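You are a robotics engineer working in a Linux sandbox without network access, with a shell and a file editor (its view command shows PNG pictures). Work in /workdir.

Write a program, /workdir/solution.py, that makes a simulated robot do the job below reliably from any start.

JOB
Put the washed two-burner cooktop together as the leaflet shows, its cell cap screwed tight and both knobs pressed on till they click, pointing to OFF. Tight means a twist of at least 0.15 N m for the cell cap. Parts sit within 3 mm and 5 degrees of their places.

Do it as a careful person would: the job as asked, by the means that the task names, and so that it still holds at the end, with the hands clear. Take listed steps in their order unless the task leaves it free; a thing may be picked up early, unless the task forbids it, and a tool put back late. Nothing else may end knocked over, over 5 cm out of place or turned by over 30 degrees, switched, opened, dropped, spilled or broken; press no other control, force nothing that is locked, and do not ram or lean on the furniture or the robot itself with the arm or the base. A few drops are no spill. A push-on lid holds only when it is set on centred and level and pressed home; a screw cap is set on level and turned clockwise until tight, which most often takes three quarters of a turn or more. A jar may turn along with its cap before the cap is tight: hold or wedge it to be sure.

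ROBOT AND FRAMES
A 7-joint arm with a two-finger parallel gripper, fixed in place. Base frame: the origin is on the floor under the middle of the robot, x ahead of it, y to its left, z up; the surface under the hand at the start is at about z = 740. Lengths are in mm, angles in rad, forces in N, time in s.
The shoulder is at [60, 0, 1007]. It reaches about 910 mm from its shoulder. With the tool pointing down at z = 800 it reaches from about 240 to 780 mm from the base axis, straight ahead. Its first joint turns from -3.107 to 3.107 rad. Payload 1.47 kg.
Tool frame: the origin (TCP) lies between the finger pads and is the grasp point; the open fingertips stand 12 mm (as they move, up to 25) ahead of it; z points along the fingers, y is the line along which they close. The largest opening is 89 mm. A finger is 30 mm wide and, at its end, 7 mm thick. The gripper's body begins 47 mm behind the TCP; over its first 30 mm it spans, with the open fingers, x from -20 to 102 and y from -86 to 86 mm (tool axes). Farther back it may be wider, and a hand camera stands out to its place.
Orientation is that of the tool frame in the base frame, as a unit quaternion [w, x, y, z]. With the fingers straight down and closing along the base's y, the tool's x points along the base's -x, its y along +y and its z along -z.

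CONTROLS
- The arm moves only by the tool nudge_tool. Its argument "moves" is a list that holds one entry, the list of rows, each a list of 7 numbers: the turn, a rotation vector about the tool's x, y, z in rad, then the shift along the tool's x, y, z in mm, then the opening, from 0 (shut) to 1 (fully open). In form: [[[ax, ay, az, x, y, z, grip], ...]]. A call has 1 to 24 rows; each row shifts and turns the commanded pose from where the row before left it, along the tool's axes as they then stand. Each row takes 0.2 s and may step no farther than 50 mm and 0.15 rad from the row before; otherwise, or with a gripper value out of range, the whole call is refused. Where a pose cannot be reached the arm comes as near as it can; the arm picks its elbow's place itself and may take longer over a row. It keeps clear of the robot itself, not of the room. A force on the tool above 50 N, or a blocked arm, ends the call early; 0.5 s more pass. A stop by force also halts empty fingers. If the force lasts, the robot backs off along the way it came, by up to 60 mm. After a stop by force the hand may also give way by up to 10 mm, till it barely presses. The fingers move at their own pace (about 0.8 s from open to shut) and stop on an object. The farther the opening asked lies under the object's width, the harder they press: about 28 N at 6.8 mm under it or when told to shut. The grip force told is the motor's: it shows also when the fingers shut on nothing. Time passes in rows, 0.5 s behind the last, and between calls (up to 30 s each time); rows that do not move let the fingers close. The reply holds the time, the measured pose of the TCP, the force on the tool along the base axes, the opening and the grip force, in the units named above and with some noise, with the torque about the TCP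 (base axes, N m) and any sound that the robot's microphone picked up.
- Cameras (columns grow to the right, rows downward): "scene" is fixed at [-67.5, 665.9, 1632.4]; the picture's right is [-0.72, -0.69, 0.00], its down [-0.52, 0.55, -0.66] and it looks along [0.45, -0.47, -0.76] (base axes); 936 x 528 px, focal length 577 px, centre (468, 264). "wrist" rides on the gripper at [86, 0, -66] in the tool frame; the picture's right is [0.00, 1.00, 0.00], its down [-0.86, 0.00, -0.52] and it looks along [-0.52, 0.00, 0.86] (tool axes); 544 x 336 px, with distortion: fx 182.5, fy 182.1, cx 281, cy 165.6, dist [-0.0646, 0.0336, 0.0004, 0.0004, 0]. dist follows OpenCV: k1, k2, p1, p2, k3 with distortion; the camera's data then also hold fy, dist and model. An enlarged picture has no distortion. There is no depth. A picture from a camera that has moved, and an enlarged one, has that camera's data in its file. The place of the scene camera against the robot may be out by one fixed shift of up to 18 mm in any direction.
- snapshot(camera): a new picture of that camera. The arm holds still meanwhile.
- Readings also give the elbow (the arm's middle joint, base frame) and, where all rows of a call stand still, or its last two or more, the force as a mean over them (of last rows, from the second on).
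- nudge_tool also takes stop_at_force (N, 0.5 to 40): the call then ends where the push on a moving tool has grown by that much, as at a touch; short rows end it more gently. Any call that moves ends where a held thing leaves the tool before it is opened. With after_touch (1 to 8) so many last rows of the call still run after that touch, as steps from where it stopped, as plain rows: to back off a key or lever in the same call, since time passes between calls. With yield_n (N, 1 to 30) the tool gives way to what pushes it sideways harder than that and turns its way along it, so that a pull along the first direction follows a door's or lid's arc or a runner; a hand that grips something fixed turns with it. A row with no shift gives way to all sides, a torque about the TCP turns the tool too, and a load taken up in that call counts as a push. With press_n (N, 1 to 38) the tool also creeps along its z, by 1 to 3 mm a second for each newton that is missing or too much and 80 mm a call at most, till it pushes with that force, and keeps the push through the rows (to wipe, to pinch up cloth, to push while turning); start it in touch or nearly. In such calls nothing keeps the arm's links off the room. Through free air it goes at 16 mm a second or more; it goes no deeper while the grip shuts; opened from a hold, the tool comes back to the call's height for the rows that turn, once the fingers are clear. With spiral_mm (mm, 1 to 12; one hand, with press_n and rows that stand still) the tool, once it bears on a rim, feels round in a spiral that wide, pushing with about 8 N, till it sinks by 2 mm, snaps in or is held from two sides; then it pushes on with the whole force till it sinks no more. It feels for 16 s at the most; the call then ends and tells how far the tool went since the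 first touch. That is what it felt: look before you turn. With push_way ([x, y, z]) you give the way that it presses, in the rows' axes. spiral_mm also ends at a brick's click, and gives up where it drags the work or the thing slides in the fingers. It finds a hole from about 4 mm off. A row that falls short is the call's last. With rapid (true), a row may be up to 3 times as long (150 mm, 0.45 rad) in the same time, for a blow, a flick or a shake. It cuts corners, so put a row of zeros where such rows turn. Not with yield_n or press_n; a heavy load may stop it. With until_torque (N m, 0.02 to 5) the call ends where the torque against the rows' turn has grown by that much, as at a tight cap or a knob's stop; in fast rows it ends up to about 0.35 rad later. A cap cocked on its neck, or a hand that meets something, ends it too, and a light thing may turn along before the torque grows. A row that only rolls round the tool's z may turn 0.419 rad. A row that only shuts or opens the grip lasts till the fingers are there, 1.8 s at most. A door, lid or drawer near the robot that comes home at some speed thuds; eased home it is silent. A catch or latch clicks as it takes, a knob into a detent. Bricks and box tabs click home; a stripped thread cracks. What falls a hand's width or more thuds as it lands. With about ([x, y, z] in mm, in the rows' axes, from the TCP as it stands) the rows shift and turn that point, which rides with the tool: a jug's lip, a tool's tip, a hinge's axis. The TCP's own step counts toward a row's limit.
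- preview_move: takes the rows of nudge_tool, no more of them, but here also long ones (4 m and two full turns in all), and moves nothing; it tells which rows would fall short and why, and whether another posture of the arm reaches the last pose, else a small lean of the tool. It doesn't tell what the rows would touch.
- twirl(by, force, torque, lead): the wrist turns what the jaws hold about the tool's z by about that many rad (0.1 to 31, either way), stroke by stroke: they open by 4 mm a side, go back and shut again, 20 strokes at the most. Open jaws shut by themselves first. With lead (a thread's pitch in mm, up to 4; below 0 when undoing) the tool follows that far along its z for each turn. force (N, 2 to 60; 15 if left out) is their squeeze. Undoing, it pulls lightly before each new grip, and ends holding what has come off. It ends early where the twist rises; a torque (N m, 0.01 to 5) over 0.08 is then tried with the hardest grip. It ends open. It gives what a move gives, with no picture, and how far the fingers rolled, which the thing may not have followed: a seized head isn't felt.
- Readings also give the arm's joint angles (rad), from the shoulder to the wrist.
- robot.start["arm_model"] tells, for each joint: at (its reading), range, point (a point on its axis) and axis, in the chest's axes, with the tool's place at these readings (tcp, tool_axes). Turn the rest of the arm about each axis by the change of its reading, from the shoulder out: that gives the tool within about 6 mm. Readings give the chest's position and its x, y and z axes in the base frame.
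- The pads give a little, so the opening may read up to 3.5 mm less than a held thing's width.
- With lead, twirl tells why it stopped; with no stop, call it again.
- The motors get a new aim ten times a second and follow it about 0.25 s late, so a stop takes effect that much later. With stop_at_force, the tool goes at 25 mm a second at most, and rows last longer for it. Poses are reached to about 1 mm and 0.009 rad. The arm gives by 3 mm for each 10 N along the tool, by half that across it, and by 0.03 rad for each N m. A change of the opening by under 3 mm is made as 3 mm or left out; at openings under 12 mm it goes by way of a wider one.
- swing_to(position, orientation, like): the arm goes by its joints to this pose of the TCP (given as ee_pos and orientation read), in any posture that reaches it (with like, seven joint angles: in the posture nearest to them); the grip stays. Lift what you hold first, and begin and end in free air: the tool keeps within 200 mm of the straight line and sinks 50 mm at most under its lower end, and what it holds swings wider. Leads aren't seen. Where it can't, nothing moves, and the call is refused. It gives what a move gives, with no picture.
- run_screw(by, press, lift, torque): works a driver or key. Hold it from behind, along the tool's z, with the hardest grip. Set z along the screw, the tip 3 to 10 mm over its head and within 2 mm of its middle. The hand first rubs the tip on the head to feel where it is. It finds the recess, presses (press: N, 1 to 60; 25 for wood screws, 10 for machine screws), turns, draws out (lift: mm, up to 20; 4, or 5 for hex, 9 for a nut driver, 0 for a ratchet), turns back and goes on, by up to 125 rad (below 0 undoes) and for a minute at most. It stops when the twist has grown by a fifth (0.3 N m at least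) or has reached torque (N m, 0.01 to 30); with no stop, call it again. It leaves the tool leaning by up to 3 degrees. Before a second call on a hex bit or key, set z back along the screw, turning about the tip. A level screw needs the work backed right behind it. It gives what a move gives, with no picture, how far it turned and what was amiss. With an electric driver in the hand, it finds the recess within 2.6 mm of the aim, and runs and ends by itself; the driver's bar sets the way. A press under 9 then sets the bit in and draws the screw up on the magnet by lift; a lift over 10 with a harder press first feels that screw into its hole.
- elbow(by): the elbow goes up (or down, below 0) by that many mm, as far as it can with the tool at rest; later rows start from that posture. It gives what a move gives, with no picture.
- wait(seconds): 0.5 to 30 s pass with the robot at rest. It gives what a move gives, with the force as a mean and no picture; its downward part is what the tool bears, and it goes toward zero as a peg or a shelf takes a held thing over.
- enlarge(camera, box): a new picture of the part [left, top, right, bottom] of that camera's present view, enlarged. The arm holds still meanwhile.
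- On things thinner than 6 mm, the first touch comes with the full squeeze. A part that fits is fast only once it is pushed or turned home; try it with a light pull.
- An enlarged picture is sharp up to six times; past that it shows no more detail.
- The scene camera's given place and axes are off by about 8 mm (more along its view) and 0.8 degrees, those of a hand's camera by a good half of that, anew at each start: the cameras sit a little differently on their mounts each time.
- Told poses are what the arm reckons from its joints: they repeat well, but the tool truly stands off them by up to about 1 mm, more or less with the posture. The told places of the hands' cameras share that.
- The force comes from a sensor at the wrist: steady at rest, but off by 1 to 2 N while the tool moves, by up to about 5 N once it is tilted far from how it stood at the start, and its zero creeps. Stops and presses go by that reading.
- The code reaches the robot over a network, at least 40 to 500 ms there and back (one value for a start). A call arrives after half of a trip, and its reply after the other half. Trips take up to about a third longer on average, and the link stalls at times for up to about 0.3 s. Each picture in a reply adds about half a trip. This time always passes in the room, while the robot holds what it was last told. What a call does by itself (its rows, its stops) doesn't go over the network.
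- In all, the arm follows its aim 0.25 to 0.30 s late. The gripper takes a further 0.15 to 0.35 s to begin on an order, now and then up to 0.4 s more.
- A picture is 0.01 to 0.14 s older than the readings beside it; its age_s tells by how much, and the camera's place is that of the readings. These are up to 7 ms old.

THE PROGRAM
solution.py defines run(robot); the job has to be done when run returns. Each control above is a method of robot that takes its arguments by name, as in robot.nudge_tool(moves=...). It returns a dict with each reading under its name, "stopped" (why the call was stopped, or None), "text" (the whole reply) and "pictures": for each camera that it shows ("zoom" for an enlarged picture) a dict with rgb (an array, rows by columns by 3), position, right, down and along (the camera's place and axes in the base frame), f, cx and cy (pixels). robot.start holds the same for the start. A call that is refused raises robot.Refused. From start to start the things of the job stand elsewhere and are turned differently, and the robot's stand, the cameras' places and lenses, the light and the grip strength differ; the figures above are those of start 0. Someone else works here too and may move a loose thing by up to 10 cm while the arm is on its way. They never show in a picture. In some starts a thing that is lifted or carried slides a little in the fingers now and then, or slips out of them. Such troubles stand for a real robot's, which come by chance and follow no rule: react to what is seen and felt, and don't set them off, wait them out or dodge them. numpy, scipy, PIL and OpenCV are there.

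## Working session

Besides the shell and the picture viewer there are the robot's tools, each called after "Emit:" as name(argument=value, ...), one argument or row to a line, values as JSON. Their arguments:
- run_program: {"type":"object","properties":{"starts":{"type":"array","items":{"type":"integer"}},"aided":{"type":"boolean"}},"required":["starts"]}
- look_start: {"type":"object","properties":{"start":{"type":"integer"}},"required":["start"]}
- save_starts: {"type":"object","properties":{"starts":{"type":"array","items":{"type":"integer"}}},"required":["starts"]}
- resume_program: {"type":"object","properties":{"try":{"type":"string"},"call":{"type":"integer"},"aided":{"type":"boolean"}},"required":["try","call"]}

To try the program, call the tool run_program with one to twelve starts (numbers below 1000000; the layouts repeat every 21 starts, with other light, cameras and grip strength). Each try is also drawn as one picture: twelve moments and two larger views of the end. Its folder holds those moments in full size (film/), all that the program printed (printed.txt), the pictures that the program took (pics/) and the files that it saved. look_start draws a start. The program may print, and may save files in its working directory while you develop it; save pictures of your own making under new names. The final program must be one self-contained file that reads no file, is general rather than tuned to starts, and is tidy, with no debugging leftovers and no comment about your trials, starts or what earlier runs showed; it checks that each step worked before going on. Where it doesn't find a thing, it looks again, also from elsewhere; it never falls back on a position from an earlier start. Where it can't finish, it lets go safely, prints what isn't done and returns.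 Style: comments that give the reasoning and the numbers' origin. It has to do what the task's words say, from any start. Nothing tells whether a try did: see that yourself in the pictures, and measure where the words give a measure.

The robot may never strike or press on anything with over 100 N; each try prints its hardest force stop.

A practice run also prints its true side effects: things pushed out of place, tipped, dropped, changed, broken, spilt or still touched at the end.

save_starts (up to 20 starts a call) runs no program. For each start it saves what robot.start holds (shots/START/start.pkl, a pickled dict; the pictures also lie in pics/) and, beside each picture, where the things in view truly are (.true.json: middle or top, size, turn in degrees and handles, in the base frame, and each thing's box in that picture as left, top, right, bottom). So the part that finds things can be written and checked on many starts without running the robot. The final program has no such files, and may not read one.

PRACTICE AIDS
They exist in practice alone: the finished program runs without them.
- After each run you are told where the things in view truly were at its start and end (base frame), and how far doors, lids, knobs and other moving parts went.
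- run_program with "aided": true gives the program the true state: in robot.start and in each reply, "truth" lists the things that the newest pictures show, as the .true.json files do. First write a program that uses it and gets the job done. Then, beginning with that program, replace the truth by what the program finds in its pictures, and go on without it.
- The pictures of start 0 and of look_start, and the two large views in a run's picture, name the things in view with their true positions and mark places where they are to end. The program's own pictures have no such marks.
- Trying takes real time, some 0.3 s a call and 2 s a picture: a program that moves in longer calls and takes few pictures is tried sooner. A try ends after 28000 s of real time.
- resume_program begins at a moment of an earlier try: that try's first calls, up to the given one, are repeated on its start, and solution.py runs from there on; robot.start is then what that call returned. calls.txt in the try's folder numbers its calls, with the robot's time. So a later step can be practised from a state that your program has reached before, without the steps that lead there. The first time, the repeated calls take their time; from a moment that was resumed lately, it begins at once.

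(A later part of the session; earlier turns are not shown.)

Emit:
run_program(
  starts=[1,4,6,7,8,9,15,16,17,18,19,20],
)

```text
start 1: the program ran to its end; ended at 1022 s after 468 calls; force stops 0; side effects: none; picture: runs/017_start1/film.png
truly, at the start (base frame, mm): drip ring middle [622.0, 407.0, 748.0], turned -178.0 degrees; large burner cup middle [310.0, 5.0, 756.0], turned -177.0 degrees; large flame ring middle [253.0, 94.0, 748.0], turned -160.0 degrees; large flame cover middle [306.0, -301.0, 747.0], turned -91.0 degrees; pot stand middle [375.0, 439.0, 773.0], turned -67.0 degrees; drip ring middle [627.0, -428.0, 748.0], turned 73.0 degrees; small burner cup middle [293.0, -90.0, 756.0], turned 70.0 degrees; small flame ring middle [303.0, -195.0, 748.0], turned 92.0 degrees; small flame cover middle [247.0, 237.0, 747.0], turned 150.0 degrees; pot stand middle [379.0, -446.0, 773.0], turned 2.0 degrees; igniter cell middle [478.0, 630.0, 765.0], turned -10.0 degrees; control knob middle [580.0, 535.0, 753.0], turned 178.0 degrees; control knob middle [533.0, -599.0, 753.0], turned 71.0 degrees; cell cap middle [337.0, -580.0, 751.0], turned -21.0 degrees; two-burner cooktop middle [515.0, -15.0, 786.0], turned -90.0 degrees
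truly, at the end (base frame, mm): drip ring middle [531.0, 151.0, 823.0], turned 166.0 degrees; large burner cup middle [530.0, 150.0, 833.0], turned -143.0 degrees; large flame ring middle [530.0, 151.0, 851.0], turned -168.0 degrees; large flame cover middle [530.0, 150.0, 861.0], turned 81.0 degrees; pot stand middle [530.0, 150.0, 848.0], turned -90.0 degrees; drip ring middle [531.0, -151.0, 823.0], turned 96.0 degrees; small burner cup middle [530.0, -150.0, 833.0], turned 70.0 degrees; small flame ring middle [530.0, -150.0, 851.0], turned 114.0 degrees; small flame cover middle [530.0, -150.0, 861.0], turned 67.0 degrees; pot stand middle [530.0, -150.0, 848.0], turned 0.0 degrees; control knob middle [407.0, 40.0, 829.0], turned -91.0 degrees; control knob middle [407.0, -40.0, 829.0], turned -90.0 degrees; cell cap middle [610.0, 0.0, 826.0], turned 40.0 degrees; two-burner cooktop middle [515.0, -15.0, 786.0], turned -90.0 degrees; leaflet middle [869.0, -35.0, 873.0], turned -103.0 degrees
The cooktop is put together.

start 4: the program ran to its end; ended at 1231 s after 490 calls; force stops 0; side effects: none; picture: runs/017_start4/film.png
truly, at the start (base frame, mm): drip ring middle [746.0, 414.0, 748.0], turned 70.0 degrees; large burner cup middle [285.0, 38.0, 756.0], turned -147.0 degrees; large flame ring middle [207.0, 143.0, 748.0], turned 180.0 degrees; large flame cover middle [310.0, -244.0, 747.0], turned -112.0 degrees; pot stand middle [389.0, 451.0, 773.0], turned -91.0 degrees; drip ring middle [676.0, -457.0, 748.0], turned 134.0 degrees; small burner cup middle [257.0, -90.0, 756.0], turned -117.0 degrees; small flame ring middle [200.0, -169.0, 748.0], turned 79.0 degrees; small flame cover middle [317.0, 295.0,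 747.0], turned -71.0 degrees; pot stand middle [329.0, -452.0, 773.0], turned -47.0 degrees; igniter cell middle [274.0, 600.0, 765.0], turned -175.0 degrees; control knob middle [352.0, 617.0, 753.0], turned -123.0 degrees; control knob middle [397.0, -634.0, 753.0], turned 20.0 degrees; cell cap middle [256.0, -643.0, 751.0], turned 91.0 degrees; two-burner cooktop middle [515.0, -15.0, 786.0], turned -90.0 degrees
truly, at the end (base frame, mm): drip ring middle [531.0, 150.0, 823.0], turned 54.0 degrees; large burner cup middle [530.0, 150.0, 833.0], turned -145.0 degrees; large flame ring middle [530.0, 150.0, 851.0], turned 152.0 degrees; large flame cover middle [531.0, 150.0, 861.0], turned 49.0 degrees; pot stand middle [531.0, -151.0, 848.0], turned 90.0 degrees; drip ring middle [531.0, -150.0, 823.0], turned 157.0 degrees; small burner cup middle [531.0, -150.0, 833.0], turned -105.0 degrees; small flame ring middle [531.0, -150.0, 851.0], turned 113.0 degrees; small flame cover middle [531.0, -151.0, 861.0], turned -167.0 degrees; pot stand middle [530.0, 149.0, 848.0], turned 90.0 degrees; control knob middle [407.0, 40.0, 829.0], turned -90.0 degrees; control knob middle [407.0, -40.0, 829.0], turned -90.0 degrees; cell cap middle [610.0, 0.0, 826.0], turned 165.0 degrees; two-burner cooktop middle [515.0, -15.0, 786.0], turned -90.0 degrees; leaflet middle [797.0, -19.0, 873.0], turned -92.0 degrees
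The cooktop is put together.

start 6: the program ran to its end; ended at 1034 s after 418 calls; force stops 0; side effects: none; picture: runs/017_start6/film.png
truly, at the start (base frame, mm): drip ring middle [667.0, 468.0, 748.0], turned -122.0 degrees; large burner cup middle [335.0, -65.0, 756.0], turned -139.0 degrees; large flame ring middle [354.0, 154.0, 748.0], turned -78.0 degrees; large flame cover middle [291.0, -276.0, 747.0], turned -109.0 degrees; pot stand middle [390.0, 430.0, 773.0], turned -45.0 degrees; drip ring middle [697.0, -491.0, 748.0], turned 103.0 degrees; small burner cup middle [308.0, 48.0, 756.0], turned -57.0 degrees; small flame ring middle [352.0, -163.0, 748.0], turned 95.0 degrees; small flame cover middle [354.0, 271.0, 747.0], turned -90.0 degrees; pot stand middle [386.0, -452.0, 773.0], turned 151.0 degrees; igniter cell middle [467.0, 626.0, 765.0], turned 55.0 degrees; control knob middle [395.0, 615.0, 753.0], turned -101.0 degrees; control knob middle [549.0, -413.0, 753.0], turned -103.0 degrees; cell cap middle [433.0, -617.0, 751.0], turned -83.0 degrees; two-burner cooktop middle [565.0, -15.0, 786.0], turned -90.0 degrees
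truly, at the end (base frame, mm): drip ring middle [580.0, 150.0, 823.0], turned -138.0 degrees; large burner cup middle [580.0, 150.0, 833.0], turned -116.0 degrees; large flame ring middle [580.0, 151.0, 851.0], turned 129.0 degrees; large flame cover middle [580.0, 150.0, 861.0], turned -40.0 degrees; pot stand middle [580.0, 149.0, 848.0], turned -90.0 degrees; drip ring middle [580.0, -149.0, 823.0], turned 125.0 degrees; small burner cup middle [580.0, -150.0, 833.0], turned -85.0 degrees; small flame ring middle [581.0, -150.0, 851.0], turned -128.0 degrees; small flame cover middle [581.0, -150.0, 861.0], turned -130.0 degrees; pot stand middle [581.0, -150.0, 848.0], turned 180.0 degrees; control knob middle [457.0, -40.0, 829.0], turned -90.0 degrees; control knob middle [457.0, 40.0, 829.0], turned -90.0 degrees; cell cap middle [660.0, 0.0, 826.0], turned -24.0 degrees; two-burner cooktop middle [565.0, -15.0, 786.0], turned -90.0 degrees; leaflet middle [916.0, -85.0, 873.0], turned -89.0 degrees
The cooktop is put together.

start 7: the program ran to its end; ended at 1037 s after 441 calls; force stops 0; side effects: none; picture: runs/017_start7/film.png
truly, at the start (base frame, mm): drip ring middle [731.0, 412.0, 748.0], turned -90.0 degrees; large burner cup middle [282.0, -145.0, 756.0], turned 46.0 degrees; large flame ring middle [300.0, 180.0, 748.0], turned -52.0 degrees; large flame cover middle [272.0, -261.0, 747.0], turned 104.0 degrees; pot stand middle [350.0, 437.0, 773.0], turned 62.0 degrees; drip ring middle [693.0, -434.0, 748.0], turned 11.0 degrees; small burner cup middle [325.0, 86.0, 756.0], turned 118.0 degrees; small flame ring middle [299.0, -3.0, 748.0], turned -176.0 degrees; small flame cover middle [270.0, 272.0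, 747.0], turned 167.0 degrees; pot stand middle [318.0, -434.0, 773.0], turned -79.0 degrees; igniter cell middle [323.0, 600.0, 765.0], turned 145.0 degrees; control knob middle [535.0, 482.0, 753.0], turned -79.0 degrees; control knob middle [538.0, -350.0, 753.0], turned -43.0 degrees; cell cap middle [304.0, -642.0, 751.0], turned -68.0 degrees; two-burner cooktop middle [515.0, -15.0, 786.0], turned -90.0 degrees
truly, at the end (base frame, mm): drip ring middle [530.0, 150.0, 823.0], turned -106.0 degrees; large burner cup middle [531.0, 150.0, 833.0], turned 91.0 degrees; large flame ring middle [531.0, 151.0, 851.0], turned -171.0 degrees; large flame cover middle [530.0, 150.0, 861.0], turned -176.0 degrees; pot stand middle [530.0, 151.0, 848.0], turned 90.0 degrees; drip ring middle [531.0, -150.0, 823.0], turned 22.0 degrees; small burner cup middle [530.0, -150.0, 833.0], turned 79.0 degrees; small flame ring middle [531.0, -150.0, 851.0], turned -173.0 degrees; small flame cover middle [531.0, -150.0, 861.0], turned 104.0 degrees; pot stand middle [531.0, -150.0, 848.0], turned -90.0 degrees; control knob middle [407.0, -40.0, 829.0], turned -90.0 degrees; control knob middle [407.0, 40.0, 829.0], turned -91.0 degrees; cell cap middle [610.0, 0.0, 826.0], turned 1.0 degrees; two-burner cooktop middle [515.0, -15.0, 786.0], turned -90.0 degrees; leaflet middle [847.0, 41.0, 873.0], turned -82.0 degrees
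The cooktop is put together.

start 8: the program ran to its end; ended at 1443 s after 559 calls; force stops 0; side effects: none; picture: runs/017_start8/film.png
truly, at the start (base frame, mm): drip ring middle [734.0, 449.0, 748.0], turned -147.0 degrees; large burner cup middle [305.0, -20.0, 756.0], turned 66.0 degrees; large flame ring middle [224.0, 157.0, 748.0], turned 175.0 degrees; large flame cover middle [306.0, -271.0, 747.0], turned -88.0 degrees; pot stand middle [377.0, 439.0, 773.0], turned -46.0 degrees; drip ring middle [597.0, -534.0, 748.0], turned -122.0 degrees; small burner cup middle [290.0, 74.0, 756.0], turned -110.0 degrees; small flame ring middle [281.0, -127.0, 748.0], turned 39.0 degrees; small flame cover middle [313.0, 235.0, 747.0], turned -49.0 degrees; pot stand middle [351.0, -456.0, 773.0], turned 148.0 degrees; igniter cell middle [209.0, 598.0, 765.0], turned 57.0 degrees; control knob middle [524.0, 633.0, 753.0], turned 28.0 degrees; control knob middle [410.0, -622.0, 753.0], turned 57.0 degrees; cell cap middle [251.0, -639.0, 751.0], turned -27.0 degrees; two-burner cooktop middle [515.0, -15.0, 786.0], turned -90.0 degrees
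truly, at the end (base frame, mm): drip ring middle [530.0, 150.0, 823.0], turned -163.0 degrees; large burner cup middle [531.0, 150.0, 833.0], turned 66.0 degrees; large flame ring middle [531.0, 150.0, 851.0], turned 147.0 degrees; large flame cover middle [530.0, 150.0, 861.0], turned 50.0 degrees; pot stand middle [531.0, 150.0, 848.0], turned -90.0 degrees; drip ring middle [530.0, -149.0, 823.0], turned -69.0 degrees; small burner cup middle [530.0, -150.0, 833.0], turned -149.0 degrees; small flame ring middle [531.0, -150.0, 851.0], turned 51.0 degrees; small flame cover middle [531.0, -150.0, 861.0], turned 126.0 degrees; pot stand middle [531.0, -149.0, 848.0], turned 180.0 degrees; control knob middle [421.0, 466.0, 753.0], turned 46.0 degrees; control knob middle [410.0, -622.0, 753.0], turned 57.0 degrees; cell cap middle [610.0, 0.0, 826.0], turned 42.0 degrees
Stopped: the fingers did not get down to the knob. Not done: knob on the left spindle, knob on the right spindle.

start 9: the program ran to its end; ended at 4530 s after 1169 calls; force stops 0; side effects: none; picture: runs/017_start9/film.png
truly, at the start (base frame, mm): drip ring middle [673.0, 504.0, 748.0], turned -71.0 degrees; large burner cup middle [298.0, 25.0, 756.0], turned -62.0 degrees; large flame ring middle [215.0, 129.0, 748.0], turned 96.0 degrees; large flame cover middle [248.0, -159.0, 747.0], turned -100.0 degrees; pot stand middle [329.0, 588.0, 773.0], turned 6.0 degrees; drip ring middle [716.0, -370.0, 748.0], turned -72.0 degrees; small burner cup middle [302.0, 151.0, 756.0], turned -134.0 degrees; small flame ring middle [238.0, -80.0, 748.0], turned 71.0 degrees; small flame cover middle [225.0, 295.0, 747.0], turned -134.0 degrees; pot stand middle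 [358.0, -348.0, 773.0], turned -152.0 degrees; igniter cell middle [503.0, 460.0, 765.0], turned -7.0 degrees; control knob middle [269.0, 733.0, 753.0], turned -77.0 degrees; control knob middle [479.0, -516.0, 753.0], turned 172.0 degrees; cell cap middle [395.0, -539.0, 751.0], turned -58.0 degrees; two-burner cooktop middle [515.0, 85.0, 786.0], turned -90.0 degrees
truly, at the end (base frame, mm): drip ring middle [531.0, 251.0, 823.0], turned -76.0 degrees; large burner cup middle [530.0, 250.0, 833.0], turned -33.0 degrees; large flame ring middle [530.0, 250.0, 851.0], turned 91.0 degrees; large flame cover middle [531.0, 251.0, 861.0], turned -42.0 degrees; pot stand middle [530.0, 251.0, 848.0], turned 0.0 degrees; drip ring middle [529.0, -50.0, 823.0], turned -37.0 degrees; small burner cup middle [531.0, -50.0, 833.0], turned -173.0 degrees; small flame ring middle [531.0, -50.0, 851.0], turned 105.0 degrees; small flame cover middle [530.0, -50.0, 861.0], turned 175.0 degrees; pot stand middle [530.0, -50.0, 848.0], turned -180.0 degrees; control knob middle [269.0, 733.0, 753.0], turned -77.0 degrees; control knob middle [407.0, 140.0, 829.0], turned -90.0 degrees; cell cap middle [610.0, 100.0, 826.0], turned 0.0 degrees
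Stopped: the fingers did not get down to the knob. Not done: knob on the right spindle.

start 15: the program ran to its end; ended at 1071 s after 440 calls; force stops 0; side effects: none; picture: runs/017_start15/film.png
truly, at the start (base frame, mm): drip ring middle [574.0, 476.0, 748.0], turned -34.0 degrees; large burner cup middle [303.0, 13.0, 756.0], turned 39.0 degrees; large flame ring middle [236.0, 152.0, 748.0], turned 171.0 degrees; large flame cover middle [320.0, -288.0, 747.0], turned -91.0 degrees; pot stand middle [294.0, 413.0, 773.0], turned -179.0 degrees; drip ring middle [673.0, -426.0, 748.0], turned -21.0 degrees; small burner cup middle [320.0, 124.0, 756.0], turned -108.0 degrees; small flame ring middle [311.0, -193.0, 748.0], turned 129.0 degrees; small flame cover middle [315.0, 242.0, 747.0], turned -94.0 degrees; pot stand middle [315.0, -462.0, 773.0], turned -142.0 degrees; igniter cell middle [439.0, 631.0, 765.0], turned 75.0 degrees; control knob middle [423.0, 491.0, 753.0], turned 82.0 degrees; control knob middle [473.0, -646.0, 753.0], turned 145.0 degrees; cell cap middle [350.0, -646.0, 751.0], turned -42.0 degrees; two-burner cooktop middle [515.0, -15.0, 786.0], turned -90.0 degrees
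truly, at the end (base frame, mm): drip ring middle [530.0, 150.0, 823.0], turned -61.0 degrees; large burner cup middle [530.0, 150.0, 833.0], turned -172.0 degrees; large flame ring middle [530.0, 150.0, 851.0], turned 86.0 degrees; large flame cover middle [530.0, 150.0, 861.0], turned 46.0 degrees; pot stand middle [531.0, 150.0, 848.0], turned 180.0 degrees; drip ring middle [530.0, -149.0, 823.0], turned -9.0 degrees; small burner cup middle [530.0, -150.0, 833.0], turned -136.0 degrees; small flame ring middle [531.0, -150.0, 851.0], turned -82.0 degrees; small flame cover middle [531.0, -150.0, 861.0], turned 89.0 degrees; pot stand middle [530.0, -149.0, 848.0], turned -90.0 degrees; control knob middle [407.0, 40.0, 829.0], turned -89.0 degrees; control knob middle [407.0, -40.0, 829.0], turned -90.0 degrees; cell cap middle [610.0, 0.0, 826.0], turned 29.0 degrees; two-burner cooktop middle [515.0, -15.0, 786.0], turned -90.0 degrees; leaflet middle [875.0, 128.0, 873.0], turned -84.0 degrees
The cooktop is put together.

start 16: the program ran to its end; ended at 1479 s after 651 calls; force stops 0; side effects: none; picture: runs/017_start16/film.png
truly, at the start (base frame, mm): drip ring middle [675.0, 494.0, 748.0], turned 9.0 degrees; large burner cup middle [242.0, -55.0, 756.0], turned -89.0 degrees; large flame ring middle [294.0, 249.0, 748.0], turned -114.0 degrees; large flame cover middle [285.0, -142.0, 747.0], turned -113.0 degrees; pot stand middle [341.0, 531.0, 773.0], turned -40.0 degrees; drip ring middle [661.0, -312.0, 748.0], turned -93.0 degrees; small burner cup middle [289.0, 165.0, 756.0], turned 179.0 degrees; small flame ring middle [328.0, -45.0, 748.0], turned -92.0 degrees; small flame cover middle [266.0, 337.0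, 747.0], turned -103.0 degrees; pot stand middle [338.0, -332.0, 773.0], turned -45.0 degrees; igniter cell middle [303.0, 701.0, 765.0], turned -94.0 degrees; control knob middle [410.0, 727.0, 753.0], turned -146.0 degrees; control knob middle [592.0, -462.0, 753.0], turned -75.0 degrees; cell cap middle [464.0, -536.0, 751.0], turned -114.0 degrees; two-burner cooktop middle [515.0, 85.0, 786.0], turned -90.0 degrees
truly, at the end (base frame, mm): drip ring middle [531.0, 250.0, 823.0], turned 4.0 degrees; large burner cup middle [531.0, 250.0, 833.0], turned -43.0 degrees; large flame ring middle [531.0, 250.0, 851.0], turned 34.0 degrees; large flame cover middle [531.0, 250.0, 861.0], turned -56.0 degrees; pot stand middle [531.0, 250.0, 848.0], turned -90.0 degrees; drip ring middle [531.0, -51.0, 823.0], turned -71.0 degrees; small burner cup middle [531.0, -50.0, 833.0], turned 105.0 degrees; small flame ring middle [531.0, -50.0, 851.0], turned -39.0 degrees; small flame cover middle [531.0, -50.0, 861.0], turned -165.0 degrees; pot stand middle [531.0, -50.0, 848.0], turned -90.0 degrees; control knob middle [407.0, 140.0, 829.0], turned -90.0 degrees; control knob middle [407.0, 60.0, 829.0], turned -90.0 degrees; cell cap middle [610.0, 100.0, 826.0], turned -51.0 degrees; two-burner cooktop middle [515.0, 85.0, 786.0], turned -90.0 degrees; leaflet middle [846.0, 109.0, 873.0], turned -94.0 degrees
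The cooktop is put together.

start 17: the program ran to its end; ended at 2737 s after 840 calls; force stops 0; side effects: none; picture: runs/017_start17/film.png
truly, at the start (base frame, mm): drip ring middle [670.0, 306.0, 748.0], turned 132.0 degrees; large burner cup middle [241.0, -117.0, 756.0], turned 92.0 degrees; large flame ring middle [263.0, 72.0, 748.0], turned -124.0 degrees; large flame cover middle [233.0, -369.0, 747.0], turned -100.0 degrees; pot stand middle [360.0, 370.0, 773.0], turned 95.0 degrees; drip ring middle [640.0, -559.0, 748.0], turned -136.0 degrees; small burner cup middle [328.0, 221.0, 756.0], turned -67.0 degrees; small flame ring middle [280.0, -265.0, 748.0], turned 41.0 degrees; small flame cover middle [274.0, -40.0, 747.0], turned 119.0 degrees; pot stand middle [354.0, -533.0, 773.0], turned -41.0 degrees; igniter cell middle [324.0, 504.0, 765.0], turned -126.0 degrees; control knob middle [564.0, 490.0, 753.0], turned -110.0 degrees; control knob middle [265.0, -709.0, 753.0], turned 99.0 degrees; cell cap middle [361.0, -713.0, 751.0], turned 52.0 degrees
truly, at the end (base frame, mm): drip ring middle [531.0, 50.0, 823.0], turned 69.0 degrees; large burner cup middle [530.0, 50.0, 833.0], turned 151.0 degrees; large flame ring middle [531.0, 50.0, 851.0], turned -174.0 degrees; large flame cover middle [531.0, 50.0, 861.0], turned -32.0 degrees; pot stand middle [531.0, 50.0, 848.0], turned 90.0 degrees; drip ring middle [531.0, -250.0, 823.0], turned -113.0 degrees; small burner cup middle [531.0, -250.0, 833.0], turned -106.0 degrees; small flame ring middle [530.0, -250.0, 851.0], turned 145.0 degrees; small flame cover middle [530.0, -251.0, 861.0], turned -72.0 degrees; pot stand middle [530.0, -250.0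, 848.0], turned 0.0 degrees; control knob middle [407.0, -60.0, 829.0], turned -90.0 degrees; control knob middle [265.0, -709.0, 753.0], turned 99.0 degrees; cell cap middle [610.0, -100.0, 826.0], turned 111.0 degrees
Stopped: the knob is not where it was. Not done: knob on the right spindle.

start 18: the program ran to its end; ended at 1545 s after 595 calls; force stops 1, the hardest at 50 N; side effects: none; picture: runs/017_start18/film.png
truly, at the start (base frame, mm): drip ring middle [676.0, 450.0, 748.0], turned -157.0 degrees; large burner cup middle [205.0, -7.0, 756.0], turned 83.0 degrees; large flame ring middle [284.0, 113.0, 748.0], turned 42.0 degrees; large flame cover middle [297.0, -164.0, 747.0], turned -82.0 degrees; pot stand middle [327.0, 451.0, 773.0], turned 65.0 degrees; drip ring middle [565.0, -405.0, 748.0], turned -89.0 degrees; small burner cup middle [297.0, 18.0, 756.0], turned 131.0 degrees; small flame ring middle [319.0, -73.0, 748.0], turned -151.0 degrees; small flame cover middle [287.0, 211.0, 747.0], turned -59.0 degrees; pot stand middle [340.0, -430.0, 773.0], turned -45.0 degrees; igniter cell middle [522.0, 547.0, 765.0], turned -60.0 degrees; control knob middle [429.0, 635.0, 753.0], turned -94.0 degrees; control knob middle [502.0, -538.0, 753.0], turned -180.0 degrees; cell cap middle [377.0, -627.0, 751.0], turned 64.0 degrees; two-burner cooktop middle [515.0, -15.0, 786.0], turned -90.0 degrees
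truly, at the end (base frame, mm): drip ring middle [530.0, 150.0, 823.0], turned 175.0 degrees; large burner cup middle [530.0, 150.0, 833.0], turned 94.0 degrees; large flame ring middle [530.0, 150.0, 851.0], turned -78.0 degrees; large flame cover middle [531.0, 150.0, 861.0], turned -59.0 degrees; pot stand middle [531.0, 150.0, 848.0], turned 0.0 degrees; drip ring middle [531.0, -150.0, 823.0], turned -66.0 degrees; small burner cup middle [530.0, -150.0, 833.0], turned 127.0 degrees; small flame ring middle [531.0, -150.0, 851.0], turned -170.0 degrees; small flame cover middle [531.0, -150.0, 861.0], turned -121.0 degrees; pot stand middle [531.0, -151.0, 848.0], turned 0.0 degrees; control knob middle [352.0, 365.0, 753.0], turned -125.0 degrees; control knob middle [407.0, 40.0, 829.0], turned -90.0 degrees; cell cap middle [610.0, 0.0, 826.0], turned 131.0 degrees; two-burner cooktop middle [515.0, -15.0, 786.0], turned -90.0 degrees
Stopped: the arm did not get to where it was sent (stopped in row 11: the force on the tool passed its limit at 50 N (the readings are from after the stop); the commanded pose is now the measured one). Not done: knob on the right spindle.

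start 19: the program ran to its end; ended at 1642 s after 536 calls; force stops 0; side effects: none; picture: runs/017_start19/film.png
truly, at the start (base frame, mm): drip ring middle [613.0, 493.0, 748.0], turned 86.0 degrees; large burner cup middle [305.0, -5.0, 756.0], turned -86.0 degrees; large flame ring middle [328.0, -113.0, 748.0], turned 6.0 degrees; large flame cover middle [358.0, -302.0, 747.0], turned -90.0 degrees; pot stand middle [342.0, 426.0, 773.0], turned 164.0 degrees; drip ring middle [708.0, -410.0, 748.0], turned 95.0 degrees; small burner cup middle [374.0, 229.0, 756.0], turned 25.0 degrees; small flame ring middle [330.0, -194.0, 748.0], turned 101.0 degrees; small flame cover middle [510.0, 345.0, 747.0], turned 40.0 degrees; pot stand middle [419.0, -447.0, 773.0], turned -170.0 degrees; igniter cell middle [461.0, 579.0, 765.0], turned 17.0 degrees; control knob middle [386.0, 592.0, 753.0], turned -75.0 degrees; control knob middle [295.0, -632.0, 753.0], turned -159.0 degrees; cell cap middle [464.0, -592.0, 751.0], turned 140.0 degrees
truly, at the end (base frame, mm): drip ring middle [579.0, 150.0, 823.0], turned 58.0 degrees; large burner cup middle [580.0, 150.0, 833.0], turned -63.0 degrees; large flame ring middle [580.0, 150.0, 851.0], turned 63.0 degrees; large flame cover middle [580.0, 150.0, 861.0], turned -90.0 degrees; pot stand middle [579.0, 150.0, 848.0], turned 180.0 degrees; drip ring middle [581.0, -151.0, 823.0], turned 106.0 degrees; small burner cup middle [580.0, -150.0, 833.0], turned -3.0 degrees; small flame ring middle [580.0, -150.0, 851.0], turned -76.0 degrees; small flame cover middle [580.0, -151.0, 861.0], turned -44.0 degrees; pot stand middle [580.0, -151.0, 848.0], turned -180.0 degrees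; control knob middle [386.0, 592.0, 753.0], turned -75.0 degrees; control knob middle [292.0, -487.0, 753.0], turned -146.0 degrees; cell cap middle [660.0, 0.0, 826.0], turned 175.0 degrees
Stopped: the fingers did not get down to the knob. Not done: knob on the left spindle, knob on the right spindle.

start 20: the program ran to its end; ended at 1225 s after 538 calls; force stops 0; side effects: none; picture: runs/017_start20/film.png
truly, at the start (base frame, mm): drip ring middle [657.0, 407.0, 748.0], turned -168.0 degrees; large burner cup middle [302.0, 79.0, 756.0], turned 17.0 degrees; large flame ring middle [259.0, 235.0, 748.0], turned -112.0 degrees; large flame cover middle [238.0, -259.0, 747.0], turned -102.0 degrees; pot stand middle [393.0, 464.0, 773.0], turned -77.0 degrees; drip ring middle [654.0, -477.0, 748.0], turned -7.0 degrees; small burner cup middle [262.0, -84.0, 756.0], turned 3.0 degrees; small flame ring middle [308.0, -165.0, 748.0], turned 46.0 degrees; small flame cover middle [215.0, 425.0, 747.0], turned 138.0 degrees; pot stand middle [379.0, -454.0, 773.0], turned -52.0 degrees; igniter cell middle [336.0, 213.0, 765.0], turned -27.0 degrees; control knob middle [399.0, 634.0, 753.0], turned -114.0 degrees; control knob middle [460.0, -616.0, 753.0], turned -71.0 degrees; cell cap middle [269.0, -635.0, 751.0], turned 39.0 degrees
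truly, at the end (base frame, mm): drip ring middle [530.0, 150.0, 823.0], turned 177.0 degrees; large burner cup middle [530.0, 151.0, 833.0], turned 17.0 degrees; large flame ring middle [531.0, 150.0, 851.0], turned -140.0 degrees; large flame cover middle [531.0, 151.0, 861.0], turned -31.0 degrees; pot stand middle [531.0, 151.0, 848.0], turned -90.0 degrees; drip ring middle [531.0, -150.0, 823.0], turned 16.0 degrees; small burner cup middle [530.0, -150.0, 833.0], turned 4.0 degrees; small flame ring middle [530.0, -150.0, 851.0], turned 104.0 degrees; small flame cover middle [531.0, -150.0, 861.0], turned 53.0 degrees; pot stand middle [530.0, -150.0, 848.0], turned 1.0 degrees; control knob middle [407.0, 40.0, 829.0], turned -91.0 degrees; control knob middle [407.0, -40.0, 829.0], turned -91.0 degrees; cell cap middle [610.0, 0.0, 826.0], turned 108.0 degrees; two-burner cooktop middle [515.0, -15.0, 786.0], turned -90.0 degrees; leaflet middle [860.0, -71.0, 873.0], turned -97.0 degrees
The cooktop is put together.
```

```bash
cd /workdir; for s in 8 9 17 18 19; do echo == $s; awk '/knob/{if(/chosen/)p=1} p' runs/017_start$s/log.txt | cut -c1-210 | head -42; done
```

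```text
== 8
861s chosen knob [  0.93 788.33 778.64  -0.16  -0.32  -0.46] False 23.78 1
872s measure knob [525.01 632.73 739.42] 2.06 [-0.62  0.31 -0.59] 0.72 [v65]
877s measure knob [524.94 632.62 739.79] 2.07 [-0.07 -0.11  0.37] 0.73 [v66]
880s shut 34.80 28.00 [-0.3  0.8  0.1] [240.0, 231.9, 1053.2]
883s in hand knob [-0.3  -0.22  0.21] [0. 0. 0.] 0.77 34.80 [v67]
883s chosen knob [  0.9  508.36 779.22   0.02  -0.36   0.05] False 11.74 1
883s convey 0 26 2.77
893s TROUBLE the knob was held up or lost on its way (stopped in row 18: the held thing left the tool; the commanded pose is now the measured one) [415.4 455.3 795.9] 0.00
900s scan - [413.08 452.86 768.55] 0 0.75 [52.9, -4.0, 1304.8] [v68]
900s guesses knob [(array([422., 467., 740.]), np.float64(0.0), np.float64(0.57), 94), (array([422., 467., 752.]), np.float64(2.9), np.float64(0.58), 26)]
923s locate knob [422.35 465.66 734.72] 2.99 0.57 18.33 [422.   466.66 752.17] [v69]
923s locate2 knob [v70]
923s chosen knob [  0.9  588.37 758.42   0.72  -0.21  -1.85] False 137.46 1
941s measure knob [428.22 461.59 746.72] 2.45 [ 6.96 -5.6   0.  ] 0.30 [v71]
941s TROUBLE the knob is not where it was [454.1 421.9 809.4] 55.90
948s scan - [422.35 465.66 734.72] 0 0.75 [62.9, 9.0, 1305.0] [v72]
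948s guesses knob [(array([422., 467., 740.]), np.float64(0.0), np.float64(0.51), 71), (array([422., 467., 743.]), np.float64(3.0), np.float64(0.87), 33)]
970s locate knob [422.   466.88 734.48] 3.11 0.61 18.92 [422.   466.6  752.17] [v73]
970s locate2 knob [v74]
970s chosen knob [  0.9  592.04 748.63   1.04   0.18   1.74] False 150.46 1
997s measure knob [421.59 466.02 745.96] 0.93 [-0.11 -0.62 -0.67] 0.63 [v75]
1001s TROUBLE the fingers did not get down to the knob [452.8 452.2 763.8] 55.90
1009s scan - [421.87 466.28 733.82] 0 0.75 [62.1, 10.0, 1304.1] [v76]
1009s guesses knob [(array([422., 467., 740.]), np.float64(0.0), np.float64(0.5), 64), (array([422., 467., 744.]), np.float64(3.0), np.float64(0.84), 34)]
1031s locate knob [422.84 466.26 734.97] 2.99 0.61 21.53 [422.24 466.53 752.17] [v77]
1031s locate2 knob [v78]
1031s chosen knob [  0.9  593.47 761.62   0.71   0.23  -1.25] False 138.43 1
1050s measure knob [421.18 466.84 745.33] -1.42 [ 0.03 -0.05 -1.66] 0.30 [v79]
1050s TROUBLE the knob is not where it was [476.  446.  812.9] 55.90
1057s scan - [422.84 466.26 734.97] 0 0.75 [65.0, 8.1, 1305.0] [v80]
1057s guesses knob [(array([422., 467., 740.]), np.float64(0.0), np.float64(0.51), 68), (array([422., 467., 744.]), np.float64(3.0), np.float64(0.85), 34)]
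1079s locate knob [423.25 464.2  734.79] 2.82 0.60 27.65 [422.14 466.74 752.17] [v81]
1079s locate2 knob [v82]
1079s chosen knob [  0.9  588.21 752.13   0.56  -0.21  -1.92] False 128.44 1
1099s measure knob [426.54 461.65 746.32] -2.90 [ 5.29 -5.81  0.  ] 0.23 [v83]
1099s TROUBLE the knob is not where it was [445.7 427.1 810. ] 55.90
1106s scan - [423.25 464.2  734.79] 0 0.75 [64.1, 8.0, 1304.9] [v84]
1106s guesses knob [(array([422., 466., 740.]), np.float64(0.0), np.float64(0.51), 70), (array([422., 467., 751.]), np.float64(2.8), np.float64(0.58), 24)]
1129s locate knob [421.91 466.93 734.35] 3.12 0.67 23.65 [421.96 466.44 752.17] [v85]
1129s locate2 knob [v86]
1129s chosen knob [  0.93 588.76 748.5   -1.03  -0.2   -1.38] False 151.83 1
1151s measure knob [421.17 467.08 746.5 ] 0.01 [-0.58  0.28  0.  ] 0.71 [v87]
== 9
954s chosen knob [ -0.89 664.98 775.14   0.    -0.    -0.82] True 0.33 1
961s measure knob [ 479.38 -516.41  739.18] -1.70 [-0.12 -0.45 -0.49] 0.83 [v78]
966s measure knob [ 479.1  -516.51  739.18] -1.71 [-0.28 -0.1   0.  ] 0.85 [v79]
970s shut 14.50 28.00 [-0.1  1.5  1. ] [259.0, -175.9, 1142.1]
972s chosen knob [  0.38 374.43 858.89  -0.    -0.    -0.38] True 0.20 1
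972s convey 0.45 70 91.78
1009s in hand knob [-1.19 -0.    1.71] [0.   0.03 0.  ] 0.75 14.50 [v80]
1012s above [ 0.23 -0.3  14.25] [-0.1  0.9  0.5]
1015s down [-0.17  0.2   2.45] [-0.2  1.2  0.8] None
1019s press 22 [-1.07  0.2  -2.25] [-0.8  0.8  2.4] 1 stopped in row 15: the force o
1024s measure knob [406.76 140.14 815.55] -0.00 [-0.12  0.06 -0.63] 0.83 tipped 0.00 -0.63 0.00 [v81]
1027s scan - [ 330.    0. 1007.] 0 1.00 [-197.1, -36.0, 1152.9] [v82]
1027s guesses knob [(array([394.,   2., 820.]), np.float64(1.7), np.float64(0.06), -6), (array([396., 172., 830.]), np.float64(1.6), np.float64(0.14), -18), (array([406., 132., 837.]), np.float64(2.5), np.float
1059s scan - [ 312.4   212.59 1007.  ] 0 1.00 [-161.9, -144.1, 1144.1] [v83]
1059s guesses knob [(array([357., 203., 832.]), np.float64(1.4), np.float64(0.24), 1), (array([157., 196., 753.]), np.float64(1.9), np.float64(0.47), 49), (array([403., 141., 827.]), np.float64(2.3), np.float64
1102s locate knob [170.57 178.18 727.16] 1.33 0.32 -9.43 [169.   196.19 750.05] [v84]
1102s locate2 knob [v85]
1132s locate knob [406.88 140.09 828.52] 0.01 0.70 137.49 [411.4  142.85 822.67] [v86]
1132s locate2 knob [v87]
1151s scan - [ 236.58  531.43 1007.  ] 0 1.00 [26.1, -76.0, 1293.1] [v88]
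1151s guesses knob [(array([163., 366., 771.]), np.float64(2.9), np.float64(0.7), 28), (array([162., 666., 766.]), np.float64(2.0), np.float64(0.16), 3)]
1182s locate knob [144.85 365.02 812.67] 1.88 0.13 1.50 [162.47 363.31 759.18] [v89]
1182s locate2 knob [v90]
1200s scan - [ 521.99  525.9  1007.  ] 0 1.00 [98.1, 44.0, 1299.1] [v91]
1200s guesses knob []
1203s scan - [ 691.86  345.19 1007.  ] 0 1.00 [125.0, 43.0, 1293.8] [v92]
1203s guesses knob [(array([650., 353., 830.]), np.float64(1.5), np.float64(0.0), -49), (array([756., 180., 749.]), np.float64(1.3), np.float64(0.09), 0), (array([747., 249., 756.]), np.float64(1.5), np.float64
1249s locate knob [759.99  32.82 771.64] 1.53 0.38 4.63 [768.01  51.33 755.95] [v93]
1249s locate2 knob [v94]
1267s scan - [ 691.86 -345.19 1007.  ] 0 1.00 [143.0, -15.1, 1293.1] [v95]
1267s guesses knob [(array([ 783., -107.,  759.]), np.float64(1.9), np.float64(0.17), 1), (array([ 778., -180.,  752.]), np.float64(1.3), np.float64(0.13), 0), (array([ 608., -177.,  757.]), np.float64(1.5), np
1300s scan - [ 521.99 -525.9  1007.  ] 0 1.00 [108.0, -37.9, 1298.1] [v96]
1300s guesses knob [(array([ 298., -658.,  752.]), np.float64(1.6), np.float64(0.53), 81), (array([ 350., -607.,  757.]), np.float64(1.6), np.float64(0.38), 12), (array([ 333., -618.,  765.]), np.float64(1.6), 
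1343s locate knob [ 322.32 -666.42  798.98] 1.57 0.17 0.49 [ 306.32 -666.28  751.95] [v97]
1343s locate2 knob [v98]
1373s locate knob [ 320.92 -651.39  813.08] 1.57 0.06 0.07 [ 318.55 -654.3   751.18] [v99]
1373s locate2 knob [v100]
1402s locate knob [ 342.67 -630.82  815.72] 1.57 0.10 -6.79 [ 340.72 -627.52  764.53] [v101]
1402s locate2 knob [v102]
1419s scan - [ 236.58 -531.43 1007.  ] 0 1.00 [166.0, 99.0, 1267.0] [v103]
1419s guesses knob [(array([ 164., -367.,  769.]), np.float64(2.9), np.float64(0.61), 22), (array([ 225., -621.,  756.]), np.float64(1.6), np.float64(0.41), 10), (array([ 212., -660.,  758.]), np.float64(1.6), 
1462s locate knob [ 177.99 -338.55  767.72] 0.95 0.03 -63.47 [ 163.47 -364.82  756.74] [v104]
== 17
1077s chosen knob [  0.77 703.21 775.57   0.    -0.    -1.11] True 0.45 1
1088s measure knob [563.92 490.23 739.53] -0.35 [-0.22 -0.02 -0.57] 0.77 [v79]
1094s measure knob [563.74 489.97 739.53] -0.35 [-0.18 -0.26  0.  ] 0.79 [v80]
1098s shut 14.30 25.40 [-0.6  0.  -0.6] [284.9, 175.2, 1091.0]
1100s chosen knob [ -0.17 352.59 858.57   0.    -0.     0.17] True 0.09 1
1100s convey -0.45 59 91.59
1134s in hand knob [ 0.02 -0.   -0.48] [ 0.01 -0.02 -0.01] 0.74 14.30 [v81]
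1138s above [ 0.27 -0.31 14.52] [-0.7 -0.1 -0.7]
1141s down [ 0.17 -0.11  5.62] [-0.6  0.1 -0.7] None
1147s press 22 [ 0.27 -0.31 -0.58] [ 1.1 -0.7 -2.7] 1 stopped in row 16: the force o
1152s measure knob [407.53 -59.53 815.58] -0.00 [ 0.09 -0.14 -1.03] 0.79 tipped 0.00 -1.08 -0.00 [v82]
1155s scan - [ 330.    0. 1007.] 0 1.00 [-205.0, 26.0, 1139.0] [v83]
1155s guesses knob [(array([177., -97., 752.]), np.float64(1.2), np.float64(0.38), 14), (array([159.,  13., 753.]), np.float64(2.0), np.float64(0.5), 67), (array([407., -60., 817.]), np.float64(0.6), np.float64
1218s locate knob [155.73 -16.95 726.47] 2.25 0.33 13.37 [170.04  12.87 748.28] [v84]
1218s locate2 knob [v85]
1251s locate knob [170.99 137.03 756.36] 1.81 0.42 30.87 [171.7  157.61 753.08] [v86]
1251s locate2 knob [v87]
1251s chosen knob [  0.84 183.6  769.28   0.45   0.4   -0.84] False 35.86 1
1272s measure knob [161.06 147.58 759.82] 2.35 [ 1.89 10.58  0.63] 0.09 [v88]
1272s TROUBLE the knob is not where it was [221.9 136.6 827.4] 56.10
1280s scan - [170.99 137.03 756.36] 0 0.75 [-132.1, -205.1, 1106.0] [v89]
1280s guesses knob [(array([159., 195., 757.]), np.float64(1.8), np.float64(0.52), 73), (array([121.,  40., 748.]), np.float64(1.0), np.float64(0.33), 1), (array([158., 129., 753.]), np.float64(1.8), np.float64
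1325s locate knob [167.15 189.11 742.76] 1.37 0.34 -1.38 [170.3  195.25 753.65] [v90]
1325s locate2 knob [v91]
1356s locate knob [169.56 150.08 728.41] 1.40 0.33 -4.02 [169.92 136.85 752.3 ] [v92]
1356s locate2 knob [v93]
1378s scan - [170.99 137.03 756.36] 2.40 0.90 [95.0, -117.1, 1278.1] [v94]
1378s guesses knob [(array([-68., 189., 756.]), np.float64(1.6), np.float64(0.37), 9), (array([-16.,  42., 752.]), np.float64(1.2), np.float64(0.26), -30), (array([ 89.,  68., 752.]), np.float64(1.2), np.float6
1417s scan - [170.99 137.03 756.36] -1.40 0.60 [-104.0, -79.1, 1243.0] [v95]
1417s guesses knob [(array([124.,  29., 746.]), np.float64(1.0), np.float64(0.33), -7), (array([157., 188., 751.]), np.float64(1.9), np.float64(0.53), 77), (array([157.,  49., 748.]), np.float64(1.9), np.float6
1474s locate knob [157.61  16.3  725.24] 2.16 0.24 -32.01 [169.56  51.48 748.11] [v96]
1474s locate2 knob [v97]
1493s scan - [170.99 137.03 756.36] 0 1.00 [-81.9, -221.9, 1146.0] [v98]
1493s guesses knob [(array([158., 197., 756.]), np.float64(1.8), np.float64(0.51), 69), (array([ 42.,  84., 766.]), np.float64(2.3), np.float64(0.28), -21), (array([114.,  52., 750.]), np.float64(1.1), np.float
1561s scan - [170.99 137.03 756.36] 1.40 1.00 [22.3, -201.0, 1222.7] [v99]
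1561s guesses knob [(array([-75., 191., 759.]), np.float64(1.7), np.float64(0.42), 27), (array([ 64.,  95., 759.]), np.float64(1.8), np.float64(0.37), 7), (array([  5.,  41., 756.]), np.float64(1.7), np.float64
1628s measure knob [407.31 -60.27 815.97] -0.01 [-0.12 -0.88 -0.64] 0.84 tipped 0.01 -0.56 0.01 [v100]
1634s measure pot stand [ 530.68 -250.13  814.14] 0.78 [-0.05 -0.94 -0.97] 0.53 tipped 0.00 -1.41 0.09 [v101]
1639s measure pot stand [531.09  50.36 813.61] -0.78 [ 0.82 -0.45 -1.5 ] 0.66 tipped 0.00 -1.73 0.01 [v102]
1645s measure small cover [ 530.55 -250.48  854.25] 3.00 [-0.19 -1.28  0.14] 0.90 tipped 0.01 0.13 0.00 [v103]
1650s measure large cover [531.56  50.02 854.11] 1.20 [ 1.29 -0.78  0.  ] 0.95 tipped 0.00 -0.02 0.01 [v104]
1654s measure cap [610.62 -99.54 815.75] 1.00 [ 0.12 -0.47  0.64] 0.78 tipped 0.01 0.77 0.01 [v105]
== 18
785s chosen knob [ -0.88 695.88 775.39   0.    -0.    -0.68] True 0.27 1
791s measure knob [ 502.12 -537.25  738.82] -1.56 [-0.02  0.12 -1.1 ] 0.82 [v58]
796s measure knob [ 502.31 -537.4   738.82] -1.57 [ 0.19 -0.15  0.  ] 0.84 [v59]
800s shut 14.40 21.60 [-0.4  0.   0.2] [170.9, -271.9, 1055.1]
801s chosen knob [  0.11 349.38 859.8    0.     0.    -0.11] True 0.07 1
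801s convey 0.45 61 94.26
836s in hand knob [ 0.   -0.02 -0.63] [-0.   -0.02  0.  ] 0.76 14.40 [v60]
841s above [ 0.07 -0.25 14.83] [-0.1  0.5  0.2]
844s down [-0.03 -0.05  4.13] [-0.4  1.2  0.2] None
849s press 22 [ 0.27  0.55 -0.47] [ 1.   3.1 -2.4] 1 stopped in row 14: the force o
853s measure knob [407.01  40.29 815.63] 0.01 [-0.07  0.34 -0.8 ] 0.80 tipped 0.00 -0.85 0.00 [v61]
853s chosen knob [  1.05 737.81 776.45   0.05  -0.11   0.45] False 21.38 1
862s measure knob [429.49 635.44 739.98] -0.07 [-0.5   0.26  0.06] 0.72 [v62]
868s measure knob [429.7  635.68 739.98] -0.07 [0.22 0.24 0.  ] 0.77 [v63]
871s shut 34.80 21.70 [-0.3  0.7  0.8] [200.0, 253.9, 1075.9]
874s in hand knob [ 0.02 -0.09 -0.27] [-0.01 -0.01  0.  ] 0.74 34.80 [v64]
874s chosen knob [  0.9  480.18 777.28   0.    -0.13   0.04] False 8.24 1
874s convey 0 26 0.94
889s in hand knob [-0.02 -0.   -0.02] [ 0. -0.  0.] 0.81 34.80 [v65]
893s set down [356.85 373.78 739.93] 0.00 0.00 [ 0.23 -1.28  0.23] [  0.9  479.27 777.5   -0.    -0.13   0.05]
898s chosen knob [  0.9  477.32 775.39   0.    -0.    -1.53] True 0.61 1
904s measure knob [357.27 372.41 739.93] -0.63 [ 0.42 -1.36  0.  ] 0.78 [v66]
909s measure knob [357.03 372.34 739.78] -0.62 [-0.24 -0.08 -0.14] 0.80 [v67]
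911s shut 14.40 22.40 [-0.2  0.6  1. ] [115.2, 143.0, 1261.8]
913s chosen knob [ -0.12 350.07 858.84   0.01  -0.     0.11] True 0.11 1
913s convey -0.45 42 89.95
915s TROUBLE the knob was held up or lost on its way (stopped in row 3: the held thing left the tool; the commanded pose is now the measured one) [338.9 362.1 789.7] 0.00
923s scan - [338.67 362.73 766.33] 0 0.75 [-29.1, -108.0, 1270.0] [v68]
923s guesses knob [(array([352., 365., 740.]), np.float64(0.0), np.float64(0.63), 121), (array([352., 364., 752.]), np.float64(3.1), np.float64(0.7), 20), (array([165., 509., 752.]), np.float64(1.8), np.float64
954s locate knob [352.67 364.8  735.07] 3.13 0.61 18.59 [352.45 364.78 752.08] [v69]
954s locate2 knob [v70]
954s chosen knob [  0.91 473.8  749.23  -0.79   0.69  -2.29] False 149.93 1
976s measure knob [352.42 364.96 746.77] -3.07 [-0.09  0.27 -0.45] 0.67 [v71]
980s TROUBLE the fingers did not get down to the knob [346.7 400.  764.4] 55.90
988s scan - [352.58 365.06 734.62] 0 0.75 [-19.8, -97.0, 1276.8] [v72]
988s guesses knob [(array([352., 365., 740.]), np.float64(0.0), np.float64(0.63), 122), (array([352., 363., 772.]), np.float64(3.1), np.float64(0.58), 14), (array([168., 503., 758.]), np.float64(1.5), np.float6
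1019s locate knob [353.62 364.26 735.24] 2.97 0.65 21.40 [352.3  364.72 752.08] [v73]
1019s locate2 knob [v74]
1019s chosen knob [  0.88 469.19 758.93   0.73   0.18  -1.34] False 143.18 1
1038s measure knob [360.26 360.11 747.21] -0.73 [ 8.52 -5.07  0.  ] 0.30 [v75]
1038s TROUBLE the knob is not where it was [400.4 344.2 810.9] 55.90
1045s scan - [353.62 364.26 735.24] 0 0.75 [-25.0, -93.8, 1276.0] [v76]
== 19
850s chosen knob [  1.07 675.12 775.86   0.    -0.    -0.81] True 0.32 1
860s measure knob [385.76 592.01 740.39] 0.27 [1.02 0.12 0.  ] 0.85 [v58]
866s TROUBLE the fingers did not get down to the knob [382.5 591.5 777.2] 34.00
873s scan - [385.76 592.01 752.54] 0 0.75 [104.0, 76.1, 1290.9] [v59]
873s guesses knob [(array([386., 592., 740.]), np.float64(0.0), np.float64(0.47), 54), (array([386., 592., 747.]), np.float64(3.0), np.float64(0.65), 17), (array([228., 648., 755.]), np.float64(1.3), np.float64
906s locate knob [386.37 591.54 735.86] 2.97 0.56 14.46 [385.55 591.95 752.54] [v60]
906s locate2 knob [v61]
906s chosen knob [ -1.22 674.35 775.86   0.    -0.     0.04] True 0.02 1
934s measure knob [ 294.91 -632.99  740.22] -1.19 [ 1.34 -0.38 -0.17] 0.85 [v62]
940s measure knob [ 295.04 -632.66  740.11] -1.20 [ 0.14  0.33 -0.11] 0.79 [v63]
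942s shut 14.40 26.90 [ 0.9 -0.6  0. ] [209.0, -230.0, 1123.0]
944s chosen knob [  0.1  399.15 859.47   0.    -0.    -0.09] True 0.06 1
944s convey 0.30 72 90.28
952s TROUBLE the knob was held up or lost on its way (stopped in row 16: the held thing left the tool; the commanded pose is now the measured one) [ 296.4 -480.5  791. ] 0.00
960s scan - [ 295.8  -480.12  767.56] 0 0.75 [39.1, 44.0, 1301.0] [v64]
960s guesses knob [(array([ 291., -488.,  740.]), np.float64(0.0), np.float64(0.59), 106), (array([ 292., -486.,  767.]), np.float64(3.0), np.float64(0.51), 11), (array([ 217., -369.,  768.]), np.float64(2.5), 
991s locate knob [ 291.43 -487.6   734.48] 3.13 0.51 13.48 [ 291.3  -488.02  752.54] [v65]
991s locate2 knob [v66]
991s chosen knob [  1.08 673.55 749.9   -1.03  -0.19  -1.39] False 171.83 1
1022s measure knob [383.81 592.43 747.84] 1.76 [-0.61  0.27  0.  ] 0.46 [v67]
1027s TROUBLE the fingers did not get down to the knob [357.8 603.6 764.3] 56.40
1036s scan - [385.72 591.71 735.86] 0 0.75 [100.2, 77.9, 1290.9] [v68]
1036s guesses knob [(array([386., 592., 740.]), np.float64(0.0), np.float64(0.5), 65), (array([386., 588., 772.]), np.float64(3.0), np.float64(0.49), 10), (array([221., 649., 754.]), np.float64(1.3), np.float64
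1069s locate knob [385.49 592.3  735.25] 3.09 0.55 15.10 [385.76 591.89 752.54] [v69]
1069s locate2 knob [v70]
1069s chosen knob [  1.05 673.71 749.4    1.03  -0.18   1.4 ] False 153.04 1
1096s measure knob [385.44 591.87 745.77] 1.08 [ 0.12  0.14 -1.62] 0.58 [v71]
1101s TROUBLE the fingers did not get down to the knob [407.1 565.6 763.7] 56.40
1109s scan - [385.72 592.39 733.64] 0 0.75 [107.1, 75.1, 1291.2] [v72]
1109s guesses knob [(array([386., 592., 740.]), np.float64(0.0), np.float64(0.52), 74), (array([385., 590., 750.]), np.float64(2.7), np.float64(0.51), 15), (array([226., 650., 754.]), np.float64(1.3), np.float6
1142s locate knob [385.49 591.95 734.8 ] 3.13 0.57 16.17 [385.7  591.98 752.54] [v73]
1142s locate2 knob [v74]
1142s chosen knob [ -1.13 530.3  748.63  -0.12  -1.04  -0.11] False 149.67 1
1173s measure knob [ 292.03 -487.84  747.49] -1.82 [ 0.55 -0.1   0.86] 0.65 [v75]
1178s TROUBLE the fingers did not get down to the knob [ 285.4 -455.3  764.7] 56.40
1187s scan - [ 292.   -487.7   735.34] 0 0.75 [40.9, 37.0, 1302.0] [v76]
1187s guesses knob [(array([ 292., -488.,  740.]), np.float64(0.0), np.float64(0.57), 91), (array([ 293., -488.,  748.]), np.float64(2.8), np.float64(0.48), 13), (array([ 215., -376.,  771.]), np.float64(2.8), 
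1218s locate knob [ 290.67 -488.37  735.55] 2.95 0.51 12.11 [ 291.71 -487.61  752.54] [v77]
1218s locate2 knob [v78]
1218s chosen knob [ -1.14 539.88 749.55   1.05  -0.02   1.55] False 133.04 1
1242s measure knob [ 292.64 -487.18  748.39] 1.67 [-0.16  0.27  0.91] 0.42 [v79]
1242s TROUBLE the knob is not where it was [ 227.4 -514.5  784.6] 56.40
```

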